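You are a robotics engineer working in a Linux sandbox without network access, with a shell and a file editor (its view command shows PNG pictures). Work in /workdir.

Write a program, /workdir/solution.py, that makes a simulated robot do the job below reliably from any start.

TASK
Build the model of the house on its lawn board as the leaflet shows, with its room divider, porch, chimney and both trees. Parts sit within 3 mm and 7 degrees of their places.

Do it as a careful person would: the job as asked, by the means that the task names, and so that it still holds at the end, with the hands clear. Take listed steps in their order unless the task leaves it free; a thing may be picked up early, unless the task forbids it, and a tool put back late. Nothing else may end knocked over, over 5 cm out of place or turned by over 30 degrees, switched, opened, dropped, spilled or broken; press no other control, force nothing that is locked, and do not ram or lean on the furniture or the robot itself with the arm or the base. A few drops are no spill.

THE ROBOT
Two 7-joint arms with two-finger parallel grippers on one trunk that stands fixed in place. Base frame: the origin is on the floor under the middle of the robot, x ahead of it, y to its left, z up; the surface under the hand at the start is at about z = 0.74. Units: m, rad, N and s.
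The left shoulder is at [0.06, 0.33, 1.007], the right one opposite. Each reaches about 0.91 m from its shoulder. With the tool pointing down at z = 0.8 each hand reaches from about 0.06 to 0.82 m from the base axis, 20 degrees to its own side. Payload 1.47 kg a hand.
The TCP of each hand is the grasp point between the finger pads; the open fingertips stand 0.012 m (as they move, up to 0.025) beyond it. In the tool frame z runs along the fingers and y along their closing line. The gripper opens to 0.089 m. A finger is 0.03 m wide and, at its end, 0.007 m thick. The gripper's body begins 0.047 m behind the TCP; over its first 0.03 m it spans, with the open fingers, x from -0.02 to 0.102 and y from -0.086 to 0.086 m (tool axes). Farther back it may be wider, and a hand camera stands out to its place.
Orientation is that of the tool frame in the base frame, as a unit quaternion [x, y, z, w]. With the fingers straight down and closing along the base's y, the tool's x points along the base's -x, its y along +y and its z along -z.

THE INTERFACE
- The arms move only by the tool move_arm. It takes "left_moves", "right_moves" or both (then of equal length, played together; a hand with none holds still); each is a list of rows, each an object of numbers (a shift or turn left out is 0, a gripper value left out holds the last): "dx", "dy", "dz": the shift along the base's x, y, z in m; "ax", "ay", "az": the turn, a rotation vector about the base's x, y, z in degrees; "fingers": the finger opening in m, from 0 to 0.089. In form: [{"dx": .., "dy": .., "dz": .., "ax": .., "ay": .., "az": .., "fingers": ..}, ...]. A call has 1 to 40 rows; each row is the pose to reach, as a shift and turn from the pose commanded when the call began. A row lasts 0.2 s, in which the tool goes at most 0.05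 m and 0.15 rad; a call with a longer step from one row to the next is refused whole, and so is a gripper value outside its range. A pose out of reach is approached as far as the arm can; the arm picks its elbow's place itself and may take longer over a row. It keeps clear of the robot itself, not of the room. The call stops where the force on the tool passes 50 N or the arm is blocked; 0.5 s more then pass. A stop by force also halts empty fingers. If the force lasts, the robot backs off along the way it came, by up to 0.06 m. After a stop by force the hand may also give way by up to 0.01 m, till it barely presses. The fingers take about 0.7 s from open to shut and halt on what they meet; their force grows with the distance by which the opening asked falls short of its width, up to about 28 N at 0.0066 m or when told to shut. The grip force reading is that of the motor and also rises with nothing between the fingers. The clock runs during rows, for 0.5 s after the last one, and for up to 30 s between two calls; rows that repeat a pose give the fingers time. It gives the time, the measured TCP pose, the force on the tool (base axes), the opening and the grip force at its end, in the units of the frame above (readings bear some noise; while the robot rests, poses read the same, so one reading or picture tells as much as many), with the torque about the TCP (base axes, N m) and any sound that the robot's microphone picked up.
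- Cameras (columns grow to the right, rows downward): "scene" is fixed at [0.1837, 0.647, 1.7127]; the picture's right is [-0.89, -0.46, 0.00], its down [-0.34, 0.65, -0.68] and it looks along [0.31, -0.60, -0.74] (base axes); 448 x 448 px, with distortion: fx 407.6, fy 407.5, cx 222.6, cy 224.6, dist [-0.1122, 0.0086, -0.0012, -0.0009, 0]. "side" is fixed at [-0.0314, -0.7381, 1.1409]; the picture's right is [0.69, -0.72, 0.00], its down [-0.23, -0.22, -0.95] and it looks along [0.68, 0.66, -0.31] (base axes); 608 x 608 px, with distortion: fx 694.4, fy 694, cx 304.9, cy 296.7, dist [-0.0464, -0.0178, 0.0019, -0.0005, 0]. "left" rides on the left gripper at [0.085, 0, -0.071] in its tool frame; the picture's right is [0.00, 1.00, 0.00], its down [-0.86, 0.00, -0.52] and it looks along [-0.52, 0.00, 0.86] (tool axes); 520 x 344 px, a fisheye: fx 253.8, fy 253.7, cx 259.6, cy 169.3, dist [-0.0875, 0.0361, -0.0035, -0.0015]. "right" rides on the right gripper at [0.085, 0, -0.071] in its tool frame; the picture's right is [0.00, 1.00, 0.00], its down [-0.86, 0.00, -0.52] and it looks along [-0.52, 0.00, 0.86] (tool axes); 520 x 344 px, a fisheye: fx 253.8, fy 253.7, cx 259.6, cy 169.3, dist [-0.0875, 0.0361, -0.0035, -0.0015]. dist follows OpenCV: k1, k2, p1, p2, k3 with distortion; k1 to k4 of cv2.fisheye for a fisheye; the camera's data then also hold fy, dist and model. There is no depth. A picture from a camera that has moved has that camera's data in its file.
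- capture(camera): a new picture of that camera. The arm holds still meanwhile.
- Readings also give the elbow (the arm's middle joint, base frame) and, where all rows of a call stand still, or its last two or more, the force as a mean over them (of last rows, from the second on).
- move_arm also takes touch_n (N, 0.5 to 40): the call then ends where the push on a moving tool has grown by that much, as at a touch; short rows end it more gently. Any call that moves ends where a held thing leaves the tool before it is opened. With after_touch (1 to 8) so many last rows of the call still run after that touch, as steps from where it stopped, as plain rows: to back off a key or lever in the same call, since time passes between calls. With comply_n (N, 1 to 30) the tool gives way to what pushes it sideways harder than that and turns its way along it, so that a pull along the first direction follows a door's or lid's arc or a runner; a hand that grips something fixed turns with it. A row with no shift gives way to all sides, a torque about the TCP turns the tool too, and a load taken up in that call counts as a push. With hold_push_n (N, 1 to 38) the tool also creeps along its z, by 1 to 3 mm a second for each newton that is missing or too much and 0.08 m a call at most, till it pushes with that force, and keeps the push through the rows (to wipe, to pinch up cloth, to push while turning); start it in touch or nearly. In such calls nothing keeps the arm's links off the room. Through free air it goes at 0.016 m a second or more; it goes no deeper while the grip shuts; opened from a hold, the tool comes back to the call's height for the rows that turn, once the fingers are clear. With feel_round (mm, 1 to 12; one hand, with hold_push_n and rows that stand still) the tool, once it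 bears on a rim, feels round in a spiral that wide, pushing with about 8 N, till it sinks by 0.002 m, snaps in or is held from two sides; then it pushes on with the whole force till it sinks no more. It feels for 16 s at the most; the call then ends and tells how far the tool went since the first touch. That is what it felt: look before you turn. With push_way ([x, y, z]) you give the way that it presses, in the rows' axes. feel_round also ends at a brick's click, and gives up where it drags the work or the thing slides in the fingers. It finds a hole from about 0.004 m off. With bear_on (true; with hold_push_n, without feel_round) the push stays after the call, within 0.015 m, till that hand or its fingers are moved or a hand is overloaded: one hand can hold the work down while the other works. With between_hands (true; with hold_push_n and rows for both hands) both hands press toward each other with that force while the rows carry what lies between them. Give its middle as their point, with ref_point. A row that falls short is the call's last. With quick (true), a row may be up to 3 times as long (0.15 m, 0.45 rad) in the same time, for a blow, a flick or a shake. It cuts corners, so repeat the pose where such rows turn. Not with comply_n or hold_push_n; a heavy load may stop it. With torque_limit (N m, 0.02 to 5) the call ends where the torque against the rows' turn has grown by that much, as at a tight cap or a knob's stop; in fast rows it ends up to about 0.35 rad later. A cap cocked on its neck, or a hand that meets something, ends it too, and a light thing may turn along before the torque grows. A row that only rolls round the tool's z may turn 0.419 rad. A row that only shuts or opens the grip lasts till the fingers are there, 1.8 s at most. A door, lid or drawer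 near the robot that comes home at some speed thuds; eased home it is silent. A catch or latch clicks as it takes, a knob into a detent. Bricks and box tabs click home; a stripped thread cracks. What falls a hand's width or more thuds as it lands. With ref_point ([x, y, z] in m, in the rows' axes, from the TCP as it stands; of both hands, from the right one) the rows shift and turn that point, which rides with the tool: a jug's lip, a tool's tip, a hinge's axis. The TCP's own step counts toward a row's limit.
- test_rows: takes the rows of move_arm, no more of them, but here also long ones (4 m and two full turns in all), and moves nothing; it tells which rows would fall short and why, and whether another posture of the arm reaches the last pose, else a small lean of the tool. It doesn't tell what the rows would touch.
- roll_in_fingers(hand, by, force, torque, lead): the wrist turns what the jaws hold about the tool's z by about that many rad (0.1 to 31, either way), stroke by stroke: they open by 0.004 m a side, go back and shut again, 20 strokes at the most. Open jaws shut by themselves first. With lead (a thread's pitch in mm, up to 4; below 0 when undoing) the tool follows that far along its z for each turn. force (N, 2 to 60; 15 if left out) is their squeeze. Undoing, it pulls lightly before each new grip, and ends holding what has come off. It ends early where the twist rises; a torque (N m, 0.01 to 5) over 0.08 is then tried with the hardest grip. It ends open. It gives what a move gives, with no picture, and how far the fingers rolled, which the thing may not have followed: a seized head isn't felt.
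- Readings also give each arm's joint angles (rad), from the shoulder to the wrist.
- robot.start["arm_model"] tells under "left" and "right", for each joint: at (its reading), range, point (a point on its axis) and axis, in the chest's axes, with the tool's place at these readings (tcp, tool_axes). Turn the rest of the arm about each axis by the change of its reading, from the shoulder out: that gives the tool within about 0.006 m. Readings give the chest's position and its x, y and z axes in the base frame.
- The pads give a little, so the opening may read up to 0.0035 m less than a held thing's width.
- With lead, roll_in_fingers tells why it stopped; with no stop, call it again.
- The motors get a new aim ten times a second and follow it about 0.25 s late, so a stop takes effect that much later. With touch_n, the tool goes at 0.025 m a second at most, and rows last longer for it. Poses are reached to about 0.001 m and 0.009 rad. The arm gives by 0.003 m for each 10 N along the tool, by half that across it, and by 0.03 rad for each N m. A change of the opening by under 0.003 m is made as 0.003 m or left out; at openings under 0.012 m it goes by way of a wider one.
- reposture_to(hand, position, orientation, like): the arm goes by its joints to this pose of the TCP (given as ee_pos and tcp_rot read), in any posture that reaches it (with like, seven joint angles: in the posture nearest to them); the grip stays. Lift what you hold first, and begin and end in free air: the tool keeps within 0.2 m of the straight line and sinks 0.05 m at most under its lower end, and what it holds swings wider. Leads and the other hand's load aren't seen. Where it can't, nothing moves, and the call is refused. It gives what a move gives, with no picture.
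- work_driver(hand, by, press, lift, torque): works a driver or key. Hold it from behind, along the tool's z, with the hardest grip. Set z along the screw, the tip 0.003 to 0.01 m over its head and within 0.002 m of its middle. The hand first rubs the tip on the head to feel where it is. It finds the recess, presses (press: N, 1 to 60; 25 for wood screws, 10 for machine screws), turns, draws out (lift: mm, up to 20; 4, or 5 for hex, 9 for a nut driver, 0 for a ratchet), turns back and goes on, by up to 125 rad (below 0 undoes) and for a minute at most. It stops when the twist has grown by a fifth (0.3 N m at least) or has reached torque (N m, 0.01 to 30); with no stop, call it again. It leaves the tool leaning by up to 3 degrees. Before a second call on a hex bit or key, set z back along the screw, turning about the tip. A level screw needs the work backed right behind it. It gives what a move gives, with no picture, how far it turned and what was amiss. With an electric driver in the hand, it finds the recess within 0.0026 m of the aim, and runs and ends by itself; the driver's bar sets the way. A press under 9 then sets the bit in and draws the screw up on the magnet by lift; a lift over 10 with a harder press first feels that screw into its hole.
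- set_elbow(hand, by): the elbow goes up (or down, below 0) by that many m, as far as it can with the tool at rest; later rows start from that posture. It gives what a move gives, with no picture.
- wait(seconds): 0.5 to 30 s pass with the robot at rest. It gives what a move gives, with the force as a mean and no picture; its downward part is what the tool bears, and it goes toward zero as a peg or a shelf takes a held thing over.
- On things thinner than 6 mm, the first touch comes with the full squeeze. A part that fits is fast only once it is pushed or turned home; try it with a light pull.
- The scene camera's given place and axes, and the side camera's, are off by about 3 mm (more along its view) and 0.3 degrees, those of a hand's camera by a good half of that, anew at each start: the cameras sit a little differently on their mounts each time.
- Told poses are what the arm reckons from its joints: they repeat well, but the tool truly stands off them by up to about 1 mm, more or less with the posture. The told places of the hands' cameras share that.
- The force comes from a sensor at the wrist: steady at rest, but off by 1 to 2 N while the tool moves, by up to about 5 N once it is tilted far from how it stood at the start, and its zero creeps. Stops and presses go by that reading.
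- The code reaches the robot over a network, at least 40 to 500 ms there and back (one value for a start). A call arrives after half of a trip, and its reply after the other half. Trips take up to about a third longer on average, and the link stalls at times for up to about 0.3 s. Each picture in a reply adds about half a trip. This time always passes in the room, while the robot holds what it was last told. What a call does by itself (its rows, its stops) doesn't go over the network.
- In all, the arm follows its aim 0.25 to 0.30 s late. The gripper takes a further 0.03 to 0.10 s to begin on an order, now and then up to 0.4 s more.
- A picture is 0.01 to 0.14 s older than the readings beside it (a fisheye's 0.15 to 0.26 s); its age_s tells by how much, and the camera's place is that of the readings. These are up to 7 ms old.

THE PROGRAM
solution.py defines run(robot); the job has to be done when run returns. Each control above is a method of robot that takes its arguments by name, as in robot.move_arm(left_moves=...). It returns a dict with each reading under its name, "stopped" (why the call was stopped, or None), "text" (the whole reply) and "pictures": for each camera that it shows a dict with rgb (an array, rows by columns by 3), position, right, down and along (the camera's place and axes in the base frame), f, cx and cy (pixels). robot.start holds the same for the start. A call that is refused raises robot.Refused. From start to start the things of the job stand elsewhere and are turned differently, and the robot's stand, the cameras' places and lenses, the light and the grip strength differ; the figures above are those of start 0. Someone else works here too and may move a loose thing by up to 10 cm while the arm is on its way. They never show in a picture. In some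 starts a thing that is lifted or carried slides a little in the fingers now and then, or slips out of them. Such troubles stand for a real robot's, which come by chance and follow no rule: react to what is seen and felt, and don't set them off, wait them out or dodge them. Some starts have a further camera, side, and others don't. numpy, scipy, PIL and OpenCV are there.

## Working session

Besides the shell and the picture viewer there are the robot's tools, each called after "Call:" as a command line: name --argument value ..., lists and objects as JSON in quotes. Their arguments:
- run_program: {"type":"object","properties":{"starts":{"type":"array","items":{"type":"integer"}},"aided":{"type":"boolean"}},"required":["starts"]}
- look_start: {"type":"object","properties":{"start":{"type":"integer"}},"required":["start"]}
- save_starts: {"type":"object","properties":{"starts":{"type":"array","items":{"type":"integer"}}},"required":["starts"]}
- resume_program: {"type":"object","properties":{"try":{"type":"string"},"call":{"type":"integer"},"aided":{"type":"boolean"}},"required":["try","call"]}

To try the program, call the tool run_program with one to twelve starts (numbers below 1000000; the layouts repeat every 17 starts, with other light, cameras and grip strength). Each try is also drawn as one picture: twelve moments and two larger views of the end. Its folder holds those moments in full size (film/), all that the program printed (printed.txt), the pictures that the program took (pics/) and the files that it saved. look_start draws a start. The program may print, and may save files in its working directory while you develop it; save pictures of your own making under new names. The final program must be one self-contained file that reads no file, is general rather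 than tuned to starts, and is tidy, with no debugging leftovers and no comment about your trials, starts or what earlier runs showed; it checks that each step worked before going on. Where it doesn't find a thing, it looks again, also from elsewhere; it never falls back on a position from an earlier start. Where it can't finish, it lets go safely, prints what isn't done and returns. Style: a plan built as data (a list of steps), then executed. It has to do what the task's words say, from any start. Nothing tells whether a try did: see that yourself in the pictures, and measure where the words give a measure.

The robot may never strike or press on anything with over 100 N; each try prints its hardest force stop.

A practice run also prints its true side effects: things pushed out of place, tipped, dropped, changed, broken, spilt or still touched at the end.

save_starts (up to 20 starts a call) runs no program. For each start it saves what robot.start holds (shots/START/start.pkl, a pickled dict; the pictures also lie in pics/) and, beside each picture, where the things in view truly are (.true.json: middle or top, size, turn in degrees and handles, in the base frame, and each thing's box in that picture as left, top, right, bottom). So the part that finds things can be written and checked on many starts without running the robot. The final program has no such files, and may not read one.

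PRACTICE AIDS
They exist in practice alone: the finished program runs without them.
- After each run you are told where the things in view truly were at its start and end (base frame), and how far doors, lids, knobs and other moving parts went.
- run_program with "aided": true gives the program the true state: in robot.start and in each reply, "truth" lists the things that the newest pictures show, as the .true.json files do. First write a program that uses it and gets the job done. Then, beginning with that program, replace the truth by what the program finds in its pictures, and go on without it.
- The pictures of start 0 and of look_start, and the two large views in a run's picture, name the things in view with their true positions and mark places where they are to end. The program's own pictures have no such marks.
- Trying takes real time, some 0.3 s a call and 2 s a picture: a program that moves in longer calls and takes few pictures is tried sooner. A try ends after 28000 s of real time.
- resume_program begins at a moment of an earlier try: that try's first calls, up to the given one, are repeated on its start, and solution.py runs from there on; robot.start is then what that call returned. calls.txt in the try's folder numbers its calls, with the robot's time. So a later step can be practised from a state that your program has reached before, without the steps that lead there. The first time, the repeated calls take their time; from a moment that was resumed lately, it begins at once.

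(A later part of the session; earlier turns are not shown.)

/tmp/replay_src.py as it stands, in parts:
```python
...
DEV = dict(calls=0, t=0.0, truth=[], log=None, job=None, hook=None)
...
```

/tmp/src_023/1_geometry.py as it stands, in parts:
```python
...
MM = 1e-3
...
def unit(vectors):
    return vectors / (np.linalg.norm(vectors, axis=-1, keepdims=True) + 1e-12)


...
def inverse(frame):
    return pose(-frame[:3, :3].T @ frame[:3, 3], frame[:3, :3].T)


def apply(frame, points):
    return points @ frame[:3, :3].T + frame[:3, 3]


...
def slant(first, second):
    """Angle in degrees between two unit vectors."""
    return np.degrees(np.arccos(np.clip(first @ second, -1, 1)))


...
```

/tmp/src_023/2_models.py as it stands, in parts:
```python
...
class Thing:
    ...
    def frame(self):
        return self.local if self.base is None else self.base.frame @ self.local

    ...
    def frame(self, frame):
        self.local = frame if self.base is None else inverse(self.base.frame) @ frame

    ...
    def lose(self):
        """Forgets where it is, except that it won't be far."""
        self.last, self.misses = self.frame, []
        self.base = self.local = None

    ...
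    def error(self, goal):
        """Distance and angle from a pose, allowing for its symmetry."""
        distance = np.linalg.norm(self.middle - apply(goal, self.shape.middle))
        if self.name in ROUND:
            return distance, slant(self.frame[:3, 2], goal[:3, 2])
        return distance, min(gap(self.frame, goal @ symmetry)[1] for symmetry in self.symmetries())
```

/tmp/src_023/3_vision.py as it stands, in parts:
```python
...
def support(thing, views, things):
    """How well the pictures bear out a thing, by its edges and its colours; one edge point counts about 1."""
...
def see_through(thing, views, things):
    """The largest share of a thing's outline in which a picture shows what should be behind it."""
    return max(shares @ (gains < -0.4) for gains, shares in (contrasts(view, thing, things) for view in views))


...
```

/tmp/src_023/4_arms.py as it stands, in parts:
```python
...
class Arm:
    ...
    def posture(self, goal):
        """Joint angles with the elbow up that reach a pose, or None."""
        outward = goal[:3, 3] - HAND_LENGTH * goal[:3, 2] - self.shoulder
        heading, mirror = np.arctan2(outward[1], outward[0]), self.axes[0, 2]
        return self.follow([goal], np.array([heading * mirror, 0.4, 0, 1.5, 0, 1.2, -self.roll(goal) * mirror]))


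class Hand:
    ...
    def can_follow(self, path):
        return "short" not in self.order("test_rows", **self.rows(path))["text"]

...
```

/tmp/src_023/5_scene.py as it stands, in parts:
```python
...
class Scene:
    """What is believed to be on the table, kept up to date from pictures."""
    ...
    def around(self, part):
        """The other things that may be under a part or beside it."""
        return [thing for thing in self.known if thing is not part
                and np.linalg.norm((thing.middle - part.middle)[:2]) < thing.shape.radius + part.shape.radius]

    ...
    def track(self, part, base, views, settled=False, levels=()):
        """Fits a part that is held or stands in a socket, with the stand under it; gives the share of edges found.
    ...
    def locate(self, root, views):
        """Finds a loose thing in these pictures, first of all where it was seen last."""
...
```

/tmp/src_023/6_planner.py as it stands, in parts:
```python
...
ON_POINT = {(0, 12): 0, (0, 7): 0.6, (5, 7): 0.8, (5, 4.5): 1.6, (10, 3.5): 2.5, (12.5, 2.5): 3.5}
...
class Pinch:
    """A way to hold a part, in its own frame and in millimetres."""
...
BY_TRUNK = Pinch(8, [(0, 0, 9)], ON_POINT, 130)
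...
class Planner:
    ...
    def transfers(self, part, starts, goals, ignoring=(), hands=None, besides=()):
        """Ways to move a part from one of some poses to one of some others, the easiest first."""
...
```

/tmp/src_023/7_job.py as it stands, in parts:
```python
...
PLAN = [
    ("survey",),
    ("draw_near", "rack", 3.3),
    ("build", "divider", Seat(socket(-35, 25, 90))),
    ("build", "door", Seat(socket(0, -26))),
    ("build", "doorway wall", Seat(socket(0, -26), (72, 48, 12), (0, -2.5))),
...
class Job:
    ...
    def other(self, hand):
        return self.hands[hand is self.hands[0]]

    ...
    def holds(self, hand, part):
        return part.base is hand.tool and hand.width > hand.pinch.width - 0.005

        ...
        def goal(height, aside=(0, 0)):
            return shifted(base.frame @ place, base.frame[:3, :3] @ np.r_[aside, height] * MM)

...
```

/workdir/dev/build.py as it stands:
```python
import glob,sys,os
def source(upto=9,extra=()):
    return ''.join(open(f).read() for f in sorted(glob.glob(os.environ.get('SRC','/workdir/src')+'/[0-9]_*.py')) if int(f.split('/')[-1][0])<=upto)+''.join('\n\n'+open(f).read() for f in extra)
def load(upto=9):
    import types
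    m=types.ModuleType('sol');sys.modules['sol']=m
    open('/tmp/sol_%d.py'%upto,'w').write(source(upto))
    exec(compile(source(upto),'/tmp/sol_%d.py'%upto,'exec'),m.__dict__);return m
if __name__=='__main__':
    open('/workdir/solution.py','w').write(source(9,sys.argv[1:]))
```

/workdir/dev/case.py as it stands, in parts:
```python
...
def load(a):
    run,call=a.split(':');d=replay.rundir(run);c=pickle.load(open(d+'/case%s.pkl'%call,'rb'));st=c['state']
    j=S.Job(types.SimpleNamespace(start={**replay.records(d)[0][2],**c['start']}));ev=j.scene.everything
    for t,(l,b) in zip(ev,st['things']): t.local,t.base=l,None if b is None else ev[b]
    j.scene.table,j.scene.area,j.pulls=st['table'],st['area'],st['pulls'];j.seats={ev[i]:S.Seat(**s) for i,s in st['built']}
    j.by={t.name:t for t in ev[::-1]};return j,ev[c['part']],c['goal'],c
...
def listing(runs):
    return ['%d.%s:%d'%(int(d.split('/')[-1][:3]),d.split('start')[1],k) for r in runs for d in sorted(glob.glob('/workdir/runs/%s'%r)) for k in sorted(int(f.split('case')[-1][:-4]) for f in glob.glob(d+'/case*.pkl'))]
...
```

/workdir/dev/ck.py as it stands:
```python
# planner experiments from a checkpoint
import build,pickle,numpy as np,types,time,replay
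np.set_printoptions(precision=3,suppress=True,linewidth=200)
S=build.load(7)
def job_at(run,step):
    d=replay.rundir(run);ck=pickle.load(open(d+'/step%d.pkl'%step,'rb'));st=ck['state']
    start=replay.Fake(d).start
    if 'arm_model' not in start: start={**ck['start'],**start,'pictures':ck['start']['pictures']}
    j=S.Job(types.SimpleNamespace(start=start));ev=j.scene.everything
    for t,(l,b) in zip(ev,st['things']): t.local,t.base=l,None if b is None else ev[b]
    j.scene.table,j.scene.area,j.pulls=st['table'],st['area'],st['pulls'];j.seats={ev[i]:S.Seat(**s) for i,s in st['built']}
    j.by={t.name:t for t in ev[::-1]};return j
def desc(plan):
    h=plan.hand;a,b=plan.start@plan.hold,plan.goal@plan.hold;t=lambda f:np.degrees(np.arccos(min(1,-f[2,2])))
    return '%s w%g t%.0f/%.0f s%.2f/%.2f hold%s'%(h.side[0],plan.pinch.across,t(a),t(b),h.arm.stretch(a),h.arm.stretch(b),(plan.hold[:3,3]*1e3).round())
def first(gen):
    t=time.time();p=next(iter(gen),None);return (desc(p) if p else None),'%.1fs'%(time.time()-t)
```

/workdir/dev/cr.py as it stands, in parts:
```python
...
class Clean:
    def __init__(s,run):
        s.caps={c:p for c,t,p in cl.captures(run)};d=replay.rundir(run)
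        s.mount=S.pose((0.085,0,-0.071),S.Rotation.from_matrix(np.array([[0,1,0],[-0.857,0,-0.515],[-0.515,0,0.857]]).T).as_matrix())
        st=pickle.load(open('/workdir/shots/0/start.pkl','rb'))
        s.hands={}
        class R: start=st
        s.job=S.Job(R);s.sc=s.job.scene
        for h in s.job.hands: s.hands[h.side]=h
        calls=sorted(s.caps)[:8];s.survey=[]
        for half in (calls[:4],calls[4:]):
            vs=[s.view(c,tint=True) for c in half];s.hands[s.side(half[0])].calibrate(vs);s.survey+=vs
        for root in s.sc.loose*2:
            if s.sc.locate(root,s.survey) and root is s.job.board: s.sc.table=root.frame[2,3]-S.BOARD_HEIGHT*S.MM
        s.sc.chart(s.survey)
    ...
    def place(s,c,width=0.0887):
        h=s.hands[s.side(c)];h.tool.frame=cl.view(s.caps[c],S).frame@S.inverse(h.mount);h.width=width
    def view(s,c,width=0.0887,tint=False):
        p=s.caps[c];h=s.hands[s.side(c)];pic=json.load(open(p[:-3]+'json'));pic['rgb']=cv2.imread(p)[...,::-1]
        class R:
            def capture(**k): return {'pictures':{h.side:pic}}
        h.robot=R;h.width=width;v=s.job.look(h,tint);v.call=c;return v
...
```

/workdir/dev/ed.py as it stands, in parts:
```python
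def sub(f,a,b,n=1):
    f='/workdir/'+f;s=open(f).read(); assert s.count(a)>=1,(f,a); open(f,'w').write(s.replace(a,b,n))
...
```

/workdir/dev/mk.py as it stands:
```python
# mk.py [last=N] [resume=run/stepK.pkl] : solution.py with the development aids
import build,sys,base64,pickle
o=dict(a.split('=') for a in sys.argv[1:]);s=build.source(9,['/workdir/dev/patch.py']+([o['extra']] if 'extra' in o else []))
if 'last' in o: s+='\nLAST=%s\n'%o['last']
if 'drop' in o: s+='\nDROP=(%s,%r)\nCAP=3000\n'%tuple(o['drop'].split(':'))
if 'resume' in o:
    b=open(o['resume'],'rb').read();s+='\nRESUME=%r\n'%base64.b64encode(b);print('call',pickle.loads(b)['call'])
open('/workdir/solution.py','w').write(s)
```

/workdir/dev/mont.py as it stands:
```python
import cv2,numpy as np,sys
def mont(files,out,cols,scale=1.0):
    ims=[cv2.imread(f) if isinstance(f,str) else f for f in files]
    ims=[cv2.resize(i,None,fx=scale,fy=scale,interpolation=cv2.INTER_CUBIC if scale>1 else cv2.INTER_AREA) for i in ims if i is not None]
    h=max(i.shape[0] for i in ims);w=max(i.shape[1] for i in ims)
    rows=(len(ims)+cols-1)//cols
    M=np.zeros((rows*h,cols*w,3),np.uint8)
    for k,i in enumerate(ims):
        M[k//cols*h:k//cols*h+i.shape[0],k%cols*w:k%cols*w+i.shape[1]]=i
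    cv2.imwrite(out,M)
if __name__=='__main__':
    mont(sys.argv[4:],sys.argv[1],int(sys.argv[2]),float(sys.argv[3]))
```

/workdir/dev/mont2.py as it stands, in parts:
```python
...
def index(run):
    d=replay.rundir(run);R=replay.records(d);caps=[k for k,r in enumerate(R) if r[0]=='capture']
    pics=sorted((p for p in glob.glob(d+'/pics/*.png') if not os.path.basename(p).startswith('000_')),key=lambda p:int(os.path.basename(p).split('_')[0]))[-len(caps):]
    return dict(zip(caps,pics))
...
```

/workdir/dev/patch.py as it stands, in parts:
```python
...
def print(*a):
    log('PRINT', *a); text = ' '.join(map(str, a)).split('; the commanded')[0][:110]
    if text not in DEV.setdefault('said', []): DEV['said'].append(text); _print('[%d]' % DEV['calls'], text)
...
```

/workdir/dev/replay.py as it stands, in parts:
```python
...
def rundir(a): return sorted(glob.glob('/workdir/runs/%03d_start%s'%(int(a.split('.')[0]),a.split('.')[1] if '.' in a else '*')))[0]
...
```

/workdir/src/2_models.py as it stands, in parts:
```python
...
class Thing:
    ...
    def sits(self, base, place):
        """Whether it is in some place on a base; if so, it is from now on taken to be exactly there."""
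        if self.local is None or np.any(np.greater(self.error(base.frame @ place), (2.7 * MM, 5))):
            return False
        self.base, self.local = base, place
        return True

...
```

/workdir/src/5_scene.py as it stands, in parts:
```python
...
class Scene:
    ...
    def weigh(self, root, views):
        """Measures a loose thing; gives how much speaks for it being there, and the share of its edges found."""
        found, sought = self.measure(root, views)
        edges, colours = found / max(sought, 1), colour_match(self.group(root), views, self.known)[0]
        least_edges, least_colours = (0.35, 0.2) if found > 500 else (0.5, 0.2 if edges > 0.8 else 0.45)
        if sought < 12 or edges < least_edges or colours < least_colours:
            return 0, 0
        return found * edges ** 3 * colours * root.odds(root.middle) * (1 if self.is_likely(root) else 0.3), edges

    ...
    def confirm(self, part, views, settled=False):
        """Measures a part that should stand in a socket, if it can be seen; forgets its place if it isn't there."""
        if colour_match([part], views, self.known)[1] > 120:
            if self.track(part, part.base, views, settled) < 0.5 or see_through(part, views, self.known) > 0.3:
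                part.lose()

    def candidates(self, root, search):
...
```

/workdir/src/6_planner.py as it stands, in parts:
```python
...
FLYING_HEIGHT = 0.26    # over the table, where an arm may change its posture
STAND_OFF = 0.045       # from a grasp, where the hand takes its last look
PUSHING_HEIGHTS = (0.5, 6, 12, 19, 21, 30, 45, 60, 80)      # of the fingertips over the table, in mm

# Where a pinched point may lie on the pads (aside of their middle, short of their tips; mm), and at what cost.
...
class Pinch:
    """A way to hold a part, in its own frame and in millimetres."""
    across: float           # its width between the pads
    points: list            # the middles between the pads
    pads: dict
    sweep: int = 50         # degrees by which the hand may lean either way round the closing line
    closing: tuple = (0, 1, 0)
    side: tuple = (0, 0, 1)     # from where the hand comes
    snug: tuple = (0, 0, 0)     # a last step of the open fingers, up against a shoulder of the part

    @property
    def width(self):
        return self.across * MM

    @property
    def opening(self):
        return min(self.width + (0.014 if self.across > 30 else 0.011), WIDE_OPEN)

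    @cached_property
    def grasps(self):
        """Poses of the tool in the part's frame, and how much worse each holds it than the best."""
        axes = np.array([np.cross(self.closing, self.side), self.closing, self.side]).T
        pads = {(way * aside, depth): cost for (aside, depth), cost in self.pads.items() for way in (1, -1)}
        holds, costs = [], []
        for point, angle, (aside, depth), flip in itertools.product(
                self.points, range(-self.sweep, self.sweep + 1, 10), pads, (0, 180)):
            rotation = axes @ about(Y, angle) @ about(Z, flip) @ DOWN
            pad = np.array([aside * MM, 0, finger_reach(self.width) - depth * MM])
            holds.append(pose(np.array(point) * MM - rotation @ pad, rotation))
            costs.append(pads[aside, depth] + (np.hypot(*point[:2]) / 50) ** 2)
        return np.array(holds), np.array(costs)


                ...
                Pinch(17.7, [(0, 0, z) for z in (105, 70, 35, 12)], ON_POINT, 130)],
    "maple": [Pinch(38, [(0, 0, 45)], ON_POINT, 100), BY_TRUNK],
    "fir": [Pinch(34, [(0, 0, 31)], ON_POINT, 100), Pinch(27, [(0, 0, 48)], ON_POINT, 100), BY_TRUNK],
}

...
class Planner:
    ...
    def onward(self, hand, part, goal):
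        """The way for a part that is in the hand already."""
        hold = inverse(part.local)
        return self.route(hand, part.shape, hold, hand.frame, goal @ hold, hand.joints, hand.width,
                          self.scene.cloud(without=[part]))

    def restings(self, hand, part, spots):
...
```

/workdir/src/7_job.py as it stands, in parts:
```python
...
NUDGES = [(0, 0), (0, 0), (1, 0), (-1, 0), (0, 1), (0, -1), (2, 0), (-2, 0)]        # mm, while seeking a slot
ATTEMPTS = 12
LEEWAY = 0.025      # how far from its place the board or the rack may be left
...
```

```bash
cd /workdir/dev; cat ed.py; python3 - <<'EOF'
from ed import *
sub(P,'''STAND_OFF = 0.045       # from a grasp, where the hand takes its last look
''','''STAND_OFF = 0.045       # from a grasp, where the hand takes its last look
CAMERA = np.array([0.085, 0, -0.071])       # in the tool's frame
''')
sub(P,'''    snug: tuple = (0, 0, 0)     # a last step of the open fingers, up against a shoulder of the part
''','''    snug: tuple = (0, 0, 0)     # a last step of the open fingers, up against a shoulder of the part
    hides: int = 0          # degrees round its axis from within which its crown hides much of its foot
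''')
sub(P,'''            costs.append(pads[aside, depth] + (np.hypot(*point[:2]) / 50) ** 2)
''','''            blind = max(self.hides - slant(unit(apply(holds[-1], CAMERA)), Z), 0) if self.hides else 0
            costs.append(pads[aside, depth] + (np.hypot(*point[:2]) / 50) ** 2 + blind / 10)
''')
sub(P,'''    "maple": [Pinch(38, [(0, 0, 45)], ON_POINT, 100), BY_TRUNK],
    "fir": [Pinch(34, [(0, 0, 31)], ON_POINT, 100), Pinch(27, [(0, 0, 48)], ON_POINT, 100), BY_TRUNK],
''','''    "maple": [Pinch(38, [(0, 0, 45)], ON_POINT, 100, hides=40), BY_TRUNK],
    "fir": [Pinch(34, [(0, 0, 31)], ON_POINT, 100, hides=45), Pinch(27, [(0, 0, 48)], ON_POINT, 100, hides=45),
            BY_TRUNK],
''')
sub(P,'''        """The way for a part that is in the hand already."""
        hold = inverse(part.local)
        return self.route(hand, part.shape, hold, hand.frame, goal @ hold, hand.joints, hand.width,
                          self.scene.cloud(without=[part]))
''','''        """The way for a part that is in the hand already, or None; the elbow may have to shift on it."""
        hold, cloud = inverse(part.local), self.scene.cloud(without=[part])
        for joints in (each for each in (hand.joints, hand.arm.posture(hand.frame)) if each is not None):
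            route = self.route(hand, part.shape, hold, hand.frame, goal @ hold, joints, hand.width, cloud)
            if route and (joints is hand.joints or hand.can_follow([*route[::4], route[-1], goal @ hold])):
                return route
''')
sub(S,'''            if self.track(part, part.base, views, settled) < 0.5 or see_through(part, views, self.known) > 0.3:
                part.lose()
''','''            is_there = self.track(part, part.base, views, settled) >= 0.5
            if part.name == "column":       # its edges are faint against the porch floor
                is_there = support(part, views, self.known) > -10
            if not is_there or see_through(part, views, self.known) > 0.3:
                part.lose()
''')
sub(S,'''        if sought < 12 or edges < least_edges or colours < least_colours:
''','''        is_twin = any(other.name == root.name and root.error(other.frame)[0] < 6 * MM for other in self.around(root))
        if is_twin or sought < 12 or edges < least_edges or colours < least_colours:
''')
sub(M,"(2.7 * MM, 5)","(2.7 * MM, 6)")
sub(J,"ATTEMPTS = 12","ATTEMPTS = 16")
EOF
grep -n "def slant" -A4 ../src/1_geometry.py; diff -r ../src /tmp/src_023 | grep -c '^<'; awk 'length>120' ../src/*; cat case.py | head -40
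```

```text
def sub(f,a,b,n=1):
    f='/workdir/'+f;s=open(f).read(); assert s.count(a)>=1,(f,a); open(f,'w').write(s.replace(a,b,n))
def between(f,a,b,new):
    f='/workdir/'+f;s=open(f).read(); i=s.index(a); j=s.index(b,i) if b else len(s); open(f,'w').write(s[:i]+new+s[j:])
G,M,V,A,S,P,J=['src/%s.py'%n for n in ('1_geometry','2_models','3_vision','4_arms','5_scene','6_planner','7_job')]
89:def slant(first, second):
90-    """Angle in degrees between two unit vectors."""
91-    return np.degrees(np.arccos(np.clip(first @ second, -1, 1)))
92-
93-
21
# cases of loose parts saved by choose()
import build,pickle,glob,sys,types,time,numpy as np,cv2,replay,os
from ck import S,desc,first
from mont import mont
def load(a):
    run,call=a.split(':');d=replay.rundir(run);c=pickle.load(open(d+'/case%s.pkl'%call,'rb'));st=c['state']
    j=S.Job(types.SimpleNamespace(start={**replay.records(d)[0][2],**c['start']}));ev=j.scene.everything
    for t,(l,b) in zip(ev,st['things']): t.local,t.base=l,None if b is None else ev[b]
    j.scene.table,j.scene.area,j.pulls=st['table'],st['area'],st['pulls'];j.seats={ev[i]:S.Seat(**s) for i,s in st['built']}
    j.by={t.name:t for t in ev[::-1]};return j,ev[c['part']],c['goal'],c
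def picture(a,part,size=300):
    run,call=a.split(':');d=replay.rundir(run);R=replay.records(d);caps=[k for k,r in enumerate(R) if r[0]=='capture']
    pics=sorted((p for p in glob.glob(d+'/pics/*.png') if not os.path.basename(p).startswith('000_')),key=lambda p:int(os.path.basename(p).split('_')[0]))[-len(caps):]
    best=None
    for k,p in [(k,p) for k,p in zip(caps,pics) if k<=int(call)][-4:]:
        pic=dict(R[k][2]['pictures'][R[k][1]['camera']]);pic['rgb']=cv2.imread(p)[...,::-1];v=S.View(pic,np.eye(4));px=v.project(part.middle)
        sc=np.linalg.norm(part.middle-v.origin)*(1+np.linalg.norm(px-v.centre)/150)
        if best is None or sc<best[0]: best=sc,v,px
    _,v,px=best;r=int(max(45,(part.shape.radius+.05)*254/np.linalg.norm(part.middle-v.origin)))
    im=cv2.getRectSubPix(np.clip(255*(v.image[...,::-1]/255)**.7,0,255).astype(np.uint8),(2*r,2*r),tuple(map(float,px)));s=size/(2*r);im=cv2.resize(im,(size,size),interpolation=cv2.INTER_CUBIC)
    for q in v.project(S.apply(part.frame,part.shape.hull[::max(1,len(part.shape.hull)//16)])): cv2.circle(im,tuple(((q-px+r)*s).astype(int)),2,(0,255,255),-1)
    im=im[::-1,::-1].copy();cv2.putText(im,a+' '+part.name,(3,14),0,.5,(0,0,255),1);return im
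def listing(runs):
    return ['%d.%s:%d'%(int(d.split('/')[-1][:3]),d.split('start')[1],k) for r in runs for d in sorted(glob.glob('/workdir/runs/%s'%r)) for k in sorted(int(f.split('case')[-1][:-4]) for f in glob.glob(d+'/case*.pkl'))]
if __name__=='__main__':
    ims=[]
    for a in sys.argv[1:]:
        j,part,goal,c=load(a);ims.append(picture(a,part));t=min(c['truth'],key=lambda t:np.linalg.norm(t['centre']-part.middle),default=None)
        print(a,part.name,(part.middle*1e3).round(),'tilt %.0f'%S.slant(part.frame[:3,2],S.Z),'true',t and ((part.middle-t['centre'])*1e3).round(),t and t['tilt'])
    mont(ims,'/workdir/view/a.png',5)
```

```bash
cd /workdir/dev; cat > x.py <<'EOF'
import sys,pl,numpy as np,case
from case import S,load,listing
k,n=map(int,sys.argv[1].split('/'))
old=case.desc
pl.desc=lambda p:old(p)+' cam%.0f'%S.slant(S.unit(S.apply(p.hold,S.CAMERA)),S.Z)
import pickle,replay
N=[t.name for t in S.Scene().everything]
cs=[a for a in listing(['020*','021*']) if N[pickle.load(open(replay.rundir(a.split(':')[0])+'/case%s.pkl'%a.split(':')[1],'rb'))['part']] in ('maple','fir')]
for a in cs[k::n]:
    part,out,t=pl.dry(a);print(a,'tilt%.0f'%0,'%.0fs'%t,' | '.join(out),flush=True)
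EOF
export OMP_NUM_THREADS=1 OPENBLAS_NUM_THREADS=1; (timeout 500 python3 x.py 0/2 > /tmp/a0 2>&1 & timeout 500 python3 x.py 1/2 > /tmp/a1 2>&1; wait); cat /tmp/a0 /tmp/a1 | sort -k5,5 -s | cut -c1-170
```

```text
20.114:698 tilt0 0s BRING fir r w34 t62/40 s0.41/0.83 hold[-21.  -6.  41.] cam73
20.115:503 tilt0 4s LAY fir r w34 t6/1 s0.48/0.53 hold[-13.   3.  29.] cam135 tilt101 | BRING fir r w34 t51/50 s0.39/0.84 hold[-13.   4.  43.] cam79
20.118:464 tilt0 1s BRING fir r w34 t31/70 s0.58/0.95 hold[15. -9. 37.] cam21
20.119:735 tilt0 0s BRING fir r w34 t62/40 s0.39/0.83 hold[-23.  -6.  40.] cam73
20.123:702 tilt0 0s BRING fir l w34 t10/20 s0.79/0.73 hold[-3. -3. 43.] cam53
20.124:697 tilt0 0s BRING fir r w34 t52/50 s0.59/0.85 hold[-17.  -4.  39.] cam81
20.124:838 tilt0 3s LAY fir r w34 t16/11 s0.90/0.68 hold[  5. -18.  31.] cam121 tilt101 | BRING fir r w34 t51/50 s0.65/0.84 hold[  4. -13.  43.] cam79
20.125:505 tilt0 3s BRING fir l w27 t62/40 s0.48/0.83 hold[  6. -21.  59.] cam66
21.126:724 tilt0 0s BRING fir r w34 t35/50 s0.50/0.85 hold[-14.   0.  43.] cam79
21.128:748 tilt0 0s BRING fir r w34 t51/50 s0.63/0.86 hold[-14.  -0.  43.] cam79
21.129:570 tilt0 1s LAY fir l w34 t1/1 s0.63/0.51 hold[-13.   0.  29.] cam44 tilt101 | BRING fir l w34 t51/50 s0.57/0.55 hold[-14.   0.  43.] cam79
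21.130:681 tilt0 2s LAY fir l w34 t1/1 s0.47/0.40 hold[-13.   0.  29.] cam135 tilt101 | BRING fir l w34 t51/50 s0.38/0.38 hold[-14.   0.  43.] cam79
21.131:740 tilt0 3s LAY fir r w34 t1/1 s0.51/0.63 hold[-13.   0.  29.] cam135 tilt101 | BRING fir r w34 t51/50 s0.52/0.84 hold[-14.   0.  43.] cam79
21.132:687 tilt0 4s LAY fir r w34 t1/1 s0.52/0.53 hold[-13.   0.  29.] cam135 tilt101 | BRING fir r w34 t51/50 s0.39/0.84 hold[-14.   0.  43.] cam79
21.133:909 tilt0 0s BRING fir r w34 t63/40 s0.44/0.92 hold[-21.   6.  41.] cam73
21.135:609 tilt0 2s LAY fir r w34 t1/1 s0.40/0.42 hold[-13.   0.  29.] cam44 tilt101 | BRING fir r w34 t51/50 s0.45/0.67 hold[-14.   0.  43.] cam79
21.136:772 tilt0 0s BRING fir r w34 t51/50 s0.37/0.88 hold[-14.   0.  43.] cam79
21.137:639 tilt0 0s BRING fir l w34 t31/70 s0.87/0.54 hold[-17.   0.  37.] cam21
20.114:652 tilt0 4s LAY fir r w34 t6/1 s0.49/0.63 hold[-13.   3.  29.] cam135 tilt101 | BRING fir r w34 t51/50 s0.52/0.84 hold[-13.   4.  43.] cam79
20.119:778 tilt0 3s LAY fir r w34 t18/1 s0.58/0.59 hold[-17. -17.  39.] cam125 tilt101 | BRING fir r w34 t51/50 s0.51/0.87 hold[-10. -10.  43.] cam79
20.123:648 tilt0 0s BRING fir r w34 t52/50 s0.66/0.85 hold[17. -4. 39.] cam81
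20.124:795 tilt0 1s LAY fir r w34 t20/1 s0.97/0.70 hold[-15. -15.  32.] cam130 tilt101 | BRING fir r w34 t51/50 s0.65/0.84 hold[-10. -10.  43.] cam79
21.129:615 tilt0 0s BRING fir r w34 t51/50 s0.59/0.71 hold[-14.  -0.  43.] cam79
21.130:636 tilt0 2s LAY fir l w34 t1/1 s0.51/0.43 hold[-13.   0.  29.] cam44 tilt101 | BRING fir l w34 t51/50 s0.38/0.38 hold[-14.   0.  43.] cam79
21.132:641 tilt0 5s LAY fir r w34 t1/1 s0.49/0.54 hold[-13.   0.  29.] cam135 tilt101 | BRING fir r w34 t51/49 s0.49/0.76 hold[-14.   0.  43.] cam79
20.114:620 tilt0 0s BRING maple r w38 t20/20 s0.90/0.61 hold[-1. -4. 57.] cam49
20.123:617 tilt0 0s BRING maple r w38 t10/10 s0.47/0.77 hold[ 1. -2. 58.] cam41
21.130:601 tilt0 0s BRING maple r w38 t10/10 s0.39/0.60 hold[-1. -2. 58.] cam41
21.132:609 tilt0 0s BRING maple r w38 t10/10 s0.58/0.65 hold[ 1. -2. 58.] cam41
20.115:471 tilt0 0s BRING maple r w38 t10/10 s0.57/0.65 hold[-1. -2. 58.] cam41
20.118:429 tilt0 0s BRING maple r w38 t10/10 s0.44/0.57 hold[ 2. -1. 58.] cam41
20.119:694 tilt0 0s BRING maple r w38 t10/10 s0.49/0.70 hold[ 1. -2. 58.] cam41
20.124:663 tilt0 0s BRING maple r w38 t10/10 s0.79/0.78 hold[ 2. -1. 58.] cam41
20.125:470 tilt0 0s BRING maple r w38 t10/10 s0.64/0.68 hold[ 2. -1. 58.] cam41
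21.126:690 tilt0 0s BRING maple r w38 t30/30 s0.91/0.65 hold[-5. -5. 56.] cam57
21.128:716 tilt0 0s BRING maple r w38 t10/10 s0.58/0.73 hold[ 1. -2. 58.] cam41
21.129:535 tilt0 0s BRING maple r w38 t10/10 s0.57/0.61 hold[ 1. -2. 58.] cam41
21.131:705 tilt0 0s BRING maple r w38 t20/20 s0.89/0.61 hold[-1. -4. 57.] cam49
21.132:563 tilt0 0s BRING maple r w38 t10/10 s0.57/0.65 hold[ 1. -2. 58.] cam41
21.133:877 tilt0 0s BRING maple r w38 t10/10 s0.73/0.86 hold[-2. -1. 58.] cam41
21.135:576 tilt0 0s BRING maple r w38 t10/10 s0.43/0.55 hold[ 2. -2. 58.] cam41
21.136:740 tilt0 0s BRING maple r w38 t10/10 s0.48/0.70 hold[ 2. -1. 58.] cam41
21.137:602 tilt0 0s BRING maple r w38 t10/10 s0.75/0.82 hold[-2. -1. 58.] cam41
```

```bash
cd /workdir/dev; cat > x.py <<'EOF'
from cr import *
np.set_printoptions(precision=3,suppress=True)
c=Clean('23.145');sc=c.sc;c.seat(11);j=c.job;b=j.board;by={t.name:t for t in sc.everything}
c.place(621);c.place(625);vs=[c.view(621),c.view(625)];print(sc.locate(b,vs),b.middle)
by['maple'].local=by['fir'].local=None
vs=[c.view(k) for k in (733,735,737,739)];c.place(752);vs+=[c.view(k) for k in (743,745,747,749)]
for n in ('rack','holder','fir'): print(n,sc.locate(by[n],vs),by[n].middle)
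print(sc.locate(by['maple'],[c.view(613),c.view(615)]),by['maple'].middle,S.slant(by['maple'].frame[:3,2],S.Z))
ev=sc.everything
st=dict(things=[(t.local, ev.index(t.base) if t.base in ev else None) for t in ev], table=sc.table, area=sc.area, bounds=sc.bounds, pulls={},built=[(ev.index(p), s.__dict__) for p, s in j.seats.items()], hands=[(h.mount, h.correction, h.grey) for h in j.hands])
s0=pickle.load(open('/workdir/shots/0/start.pkl','rb'))
start={'arm_model': s0['arm_model'], 'pictures': {h: {**s0['pictures'][h], 'rgb': np.zeros((2, 2, 3))} for h in S.HANDS}}
pickle.dump(dict(state=st,step=17,call=625,start=start),open('/tmp/ck145.pkl','wb'))
part,seat=c.seat(0) if 0 else (by['maple'],S.PLAN[17][2])
import itertools
for p in itertools.islice(j.planner.transfers(part,[part.frame],[b.frame@seat.place]),3): print(p.hand.side,S.slant(S.unit(S.apply(p.hold,S.CAMERA)),S.Z),S.slant((p.start@p.hold)[:3,2],-S.Z),S.slant((p.goal@p.hold)[:3,2],-S.Z))
EOF
export OMP_NUM_THREADS=1 OPENBLAS_NUM_THREADS=1; time python3 x.py && python3 mk.py resume=/tmp/ck145.pkl
```

```text
True [ 0.666 -0.052  0.75 ]
rack True [0.764 0.225 0.746]
holder True [ 0.54  -0.307  0.749]
fir True [0.567 0.388 0.753]
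True [ 0.564 -0.43   0.752] 69.18539866831532
right 75.23639380954891 23.06494283227071 49.775419807725704
right 75.23639380954891 23.06494283227071 49.82241537058771
right 75.23639380954891 23.06494283227071 49.77541980772569
call 625
real	1m4.935s
user	1m0.916s
sys	0m3.771s
```

Call:
resume_program --try "023_start145" --call 625 --aided true

```text
start 145: the program crashed; ended at 1029 s after 0 calls; force stops 0; side effects: none; picture: runs/025_start145/film.png
truly, at the start (base frame, m): room divider middle [0.673, 0.219, 0.784], turned -86.0 degrees; doorway wall middle [0.717, 0.222, 0.788], turned -86.0 degrees; window wall middle [0.761, 0.225, 0.788], turned -86.0 degrees; gable wall middle [0.805, 0.229, 0.806], turned -86.0 degrees; gable wall middle [0.849, 0.232, 0.806], turned -86.0 degrees; model door middle [0.509, -0.249, 0.777], turned -89.0 degrees; porch column middle [0.51, -0.305, 0.782], turned -89.0 degrees; porch column middle [0.511, -0.361, 0.782], turned -89.0 degrees; model fir middle [0.505, -0.153, 0.765], turned -171.0 degrees; model maple middle [0.52, -0.451, 0.772], turned 141.0 degrees; model chimney middle [0.567, -0.36, 0.818], turned -89.0 degrees; porch canopy middle [0.514, -0.14, 0.745], turned -110.0 degrees; model roof middle [0.701, -0.357, 0.771], turned 88.0 degrees; small parts holder middle [0.538, -0.304, 0.749], turned -89.0 degrees; lawn board middle [0.68, -0.05, 0.75], turned -90.0 degrees
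truly, at the end (base frame, m): room divider middle [0.691, -0.017, 0.786], turned 180.0 degrees; doorway wall middle [0.639, -0.052, 0.79], turned -90.0 degrees; window wall middle [0.741, -0.052, 0.79], turned -90.0 degrees; gable wall middle [0.689, -0.133, 0.808], turned 0.0 degrees; gable wall middle [0.69, 0.029, 0.808], turned 0.0 degrees; model door middle [0.639, -0.051, 0.779], turned -90.0 degrees; porch column middle [0.611, -0.024, 0.784], turned -90.0 degrees; porch column middle [0.611, -0.08, 0.784], turned -46.0 degrees; model fir middle [0.565, 0.388, 0.755], turned -122.0 degrees; model maple middle [0.558, -0.433, 0.753], turned 116.0 degrees; model chimney middle [0.717, -0.102, 0.82], turned -90.0 degrees; porch canopy middle [0.611, -0.052, 0.813], turned -91.0 degrees; model roof middle [0.69, -0.053, 0.847], turned -90.0 degrees; small parts holder middle [0.538, -0.304, 0.749], turned -89.0 degrees; lawn board middle [0.665, -0.051, 0.75], turned -90.0 degrees; leaflet middle [0.977, -0.25, 0.873], turned -92.0 degrees
Traceback (most recent call last):
  File "solution.py", line 2495, in run
    r = Recorder(robot); DEV['seed'] = sum(r.start['left_ee_pos']) + np.mean(r.start['pictures']['left']['rgb'])
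                                                                             ~~~~~~~~~~~~~~~~~~~^^^^^^^^
KeyError: 'left'
```

```bash
cd /workdir/dev; sed -i "s/np.mean(r.start\['pictures'\]\['left'\]\['rgb'\])/sum(np.mean(p['rgb']) for p in r.start['pictures'].values())/" patch.py; python3 mk.py resume=/tmp/ck145.pkl
```

```text
call 625
```

Call:
resume_program --try "023_start145" --call 625 --aided true

```text
start 145: the program ran to its end; ended at 1164 s after 79 calls; force stops 0; side effects: none; picture: runs/026_start145/film.png
truly, at the start (base frame, m): room divider middle [0.673, 0.219, 0.784], turned -86.0 degrees; doorway wall middle [0.717, 0.222, 0.788], turned -86.0 degrees; window wall middle [0.761, 0.225, 0.788], turned -86.0 degrees; gable wall middle [0.805, 0.229, 0.806], turned -86.0 degrees; gable wall middle [0.849, 0.232, 0.806], turned -86.0 degrees; model door middle [0.509, -0.249, 0.777], turned -89.0 degrees; porch column middle [0.51, -0.305, 0.782], turned -89.0 degrees; porch column middle [0.511, -0.361, 0.782], turned -89.0 degrees; model fir middle [0.505, -0.153, 0.765], turned -171.0 degrees; model maple middle [0.52, -0.451, 0.772], turned 141.0 degrees; model chimney middle [0.567, -0.36, 0.818], turned -89.0 degrees; porch canopy middle [0.514, -0.14, 0.745], turned -110.0 degrees; model roof middle [0.701, -0.357, 0.771], turned 88.0 degrees; small parts holder middle [0.538, -0.304, 0.749], turned -89.0 degrees; lawn board middle [0.68, -0.05, 0.75], turned -90.0 degrees
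truly, at the end (base frame, m): doorway wall middle [0.639, -0.052, 0.79], turned -90.0 degrees; gable wall middle [0.689, -0.133, 0.808], turned 0.0 degrees; gable wall middle [0.69, 0.029, 0.808], turned 0.0 degrees; model door middle [0.639, -0.051, 0.779], turned -90.0 degrees; porch column middle [0.611, -0.024, 0.784], turned -90.0 degrees; porch column middle [0.611, -0.08, 0.784], turned -46.0 degrees; model fir middle [0.61, 0.07, 0.795], turned 116.0 degrees; model maple middle [0.609, -0.173, 0.784], turned -166.0 degrees; model chimney middle [0.717, -0.102, 0.82], turned -90.0 degrees; porch canopy middle [0.611, -0.052, 0.813], turned -91.0 degrees; model roof middle [0.69, -0.053, 0.847], turned -90.0 degrees; small parts holder middle [0.538, -0.304, 0.749], turned -89.0 degrees
[704] The house is built.
```

```bash
cd /workdir/dev; python3 build.py; cd ..; cp solution.py /tmp/solution_027.py; cp -r src /tmp/src_027; grep -c "DEV\|pickle\|open(" solution.py; python3 -m pyflakes solution.py 2>/dev/null; head -30 solution.py
```

```text
0
"""Builds the model house on its lawn board, in the order of the leaflet.

The program keeps a small 3D model of every part, fits these models to the pictures of the
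two hand cameras, and plans each grasp against them.  Lengths are in metres, except in the
part drawings and wherever MM stands beside a number.
"""
import itertools
from contextlib import suppress
from copy import copy
from dataclasses import dataclass
from functools import cached_property, lru_cache

import cv2
import numpy as np
from scipy.optimize import linprog
from scipy.spatial import ConvexHull
from scipy.spatial.transform import Rotation

MM = 1e-3
X, Y, Z = np.eye(3)
HANDS = ("left", "right")


class Trouble(Exception):
    """A step did not work out as planned."""


# ---------------------------------------------------------------------------- geometry

def unit(vectors):
```

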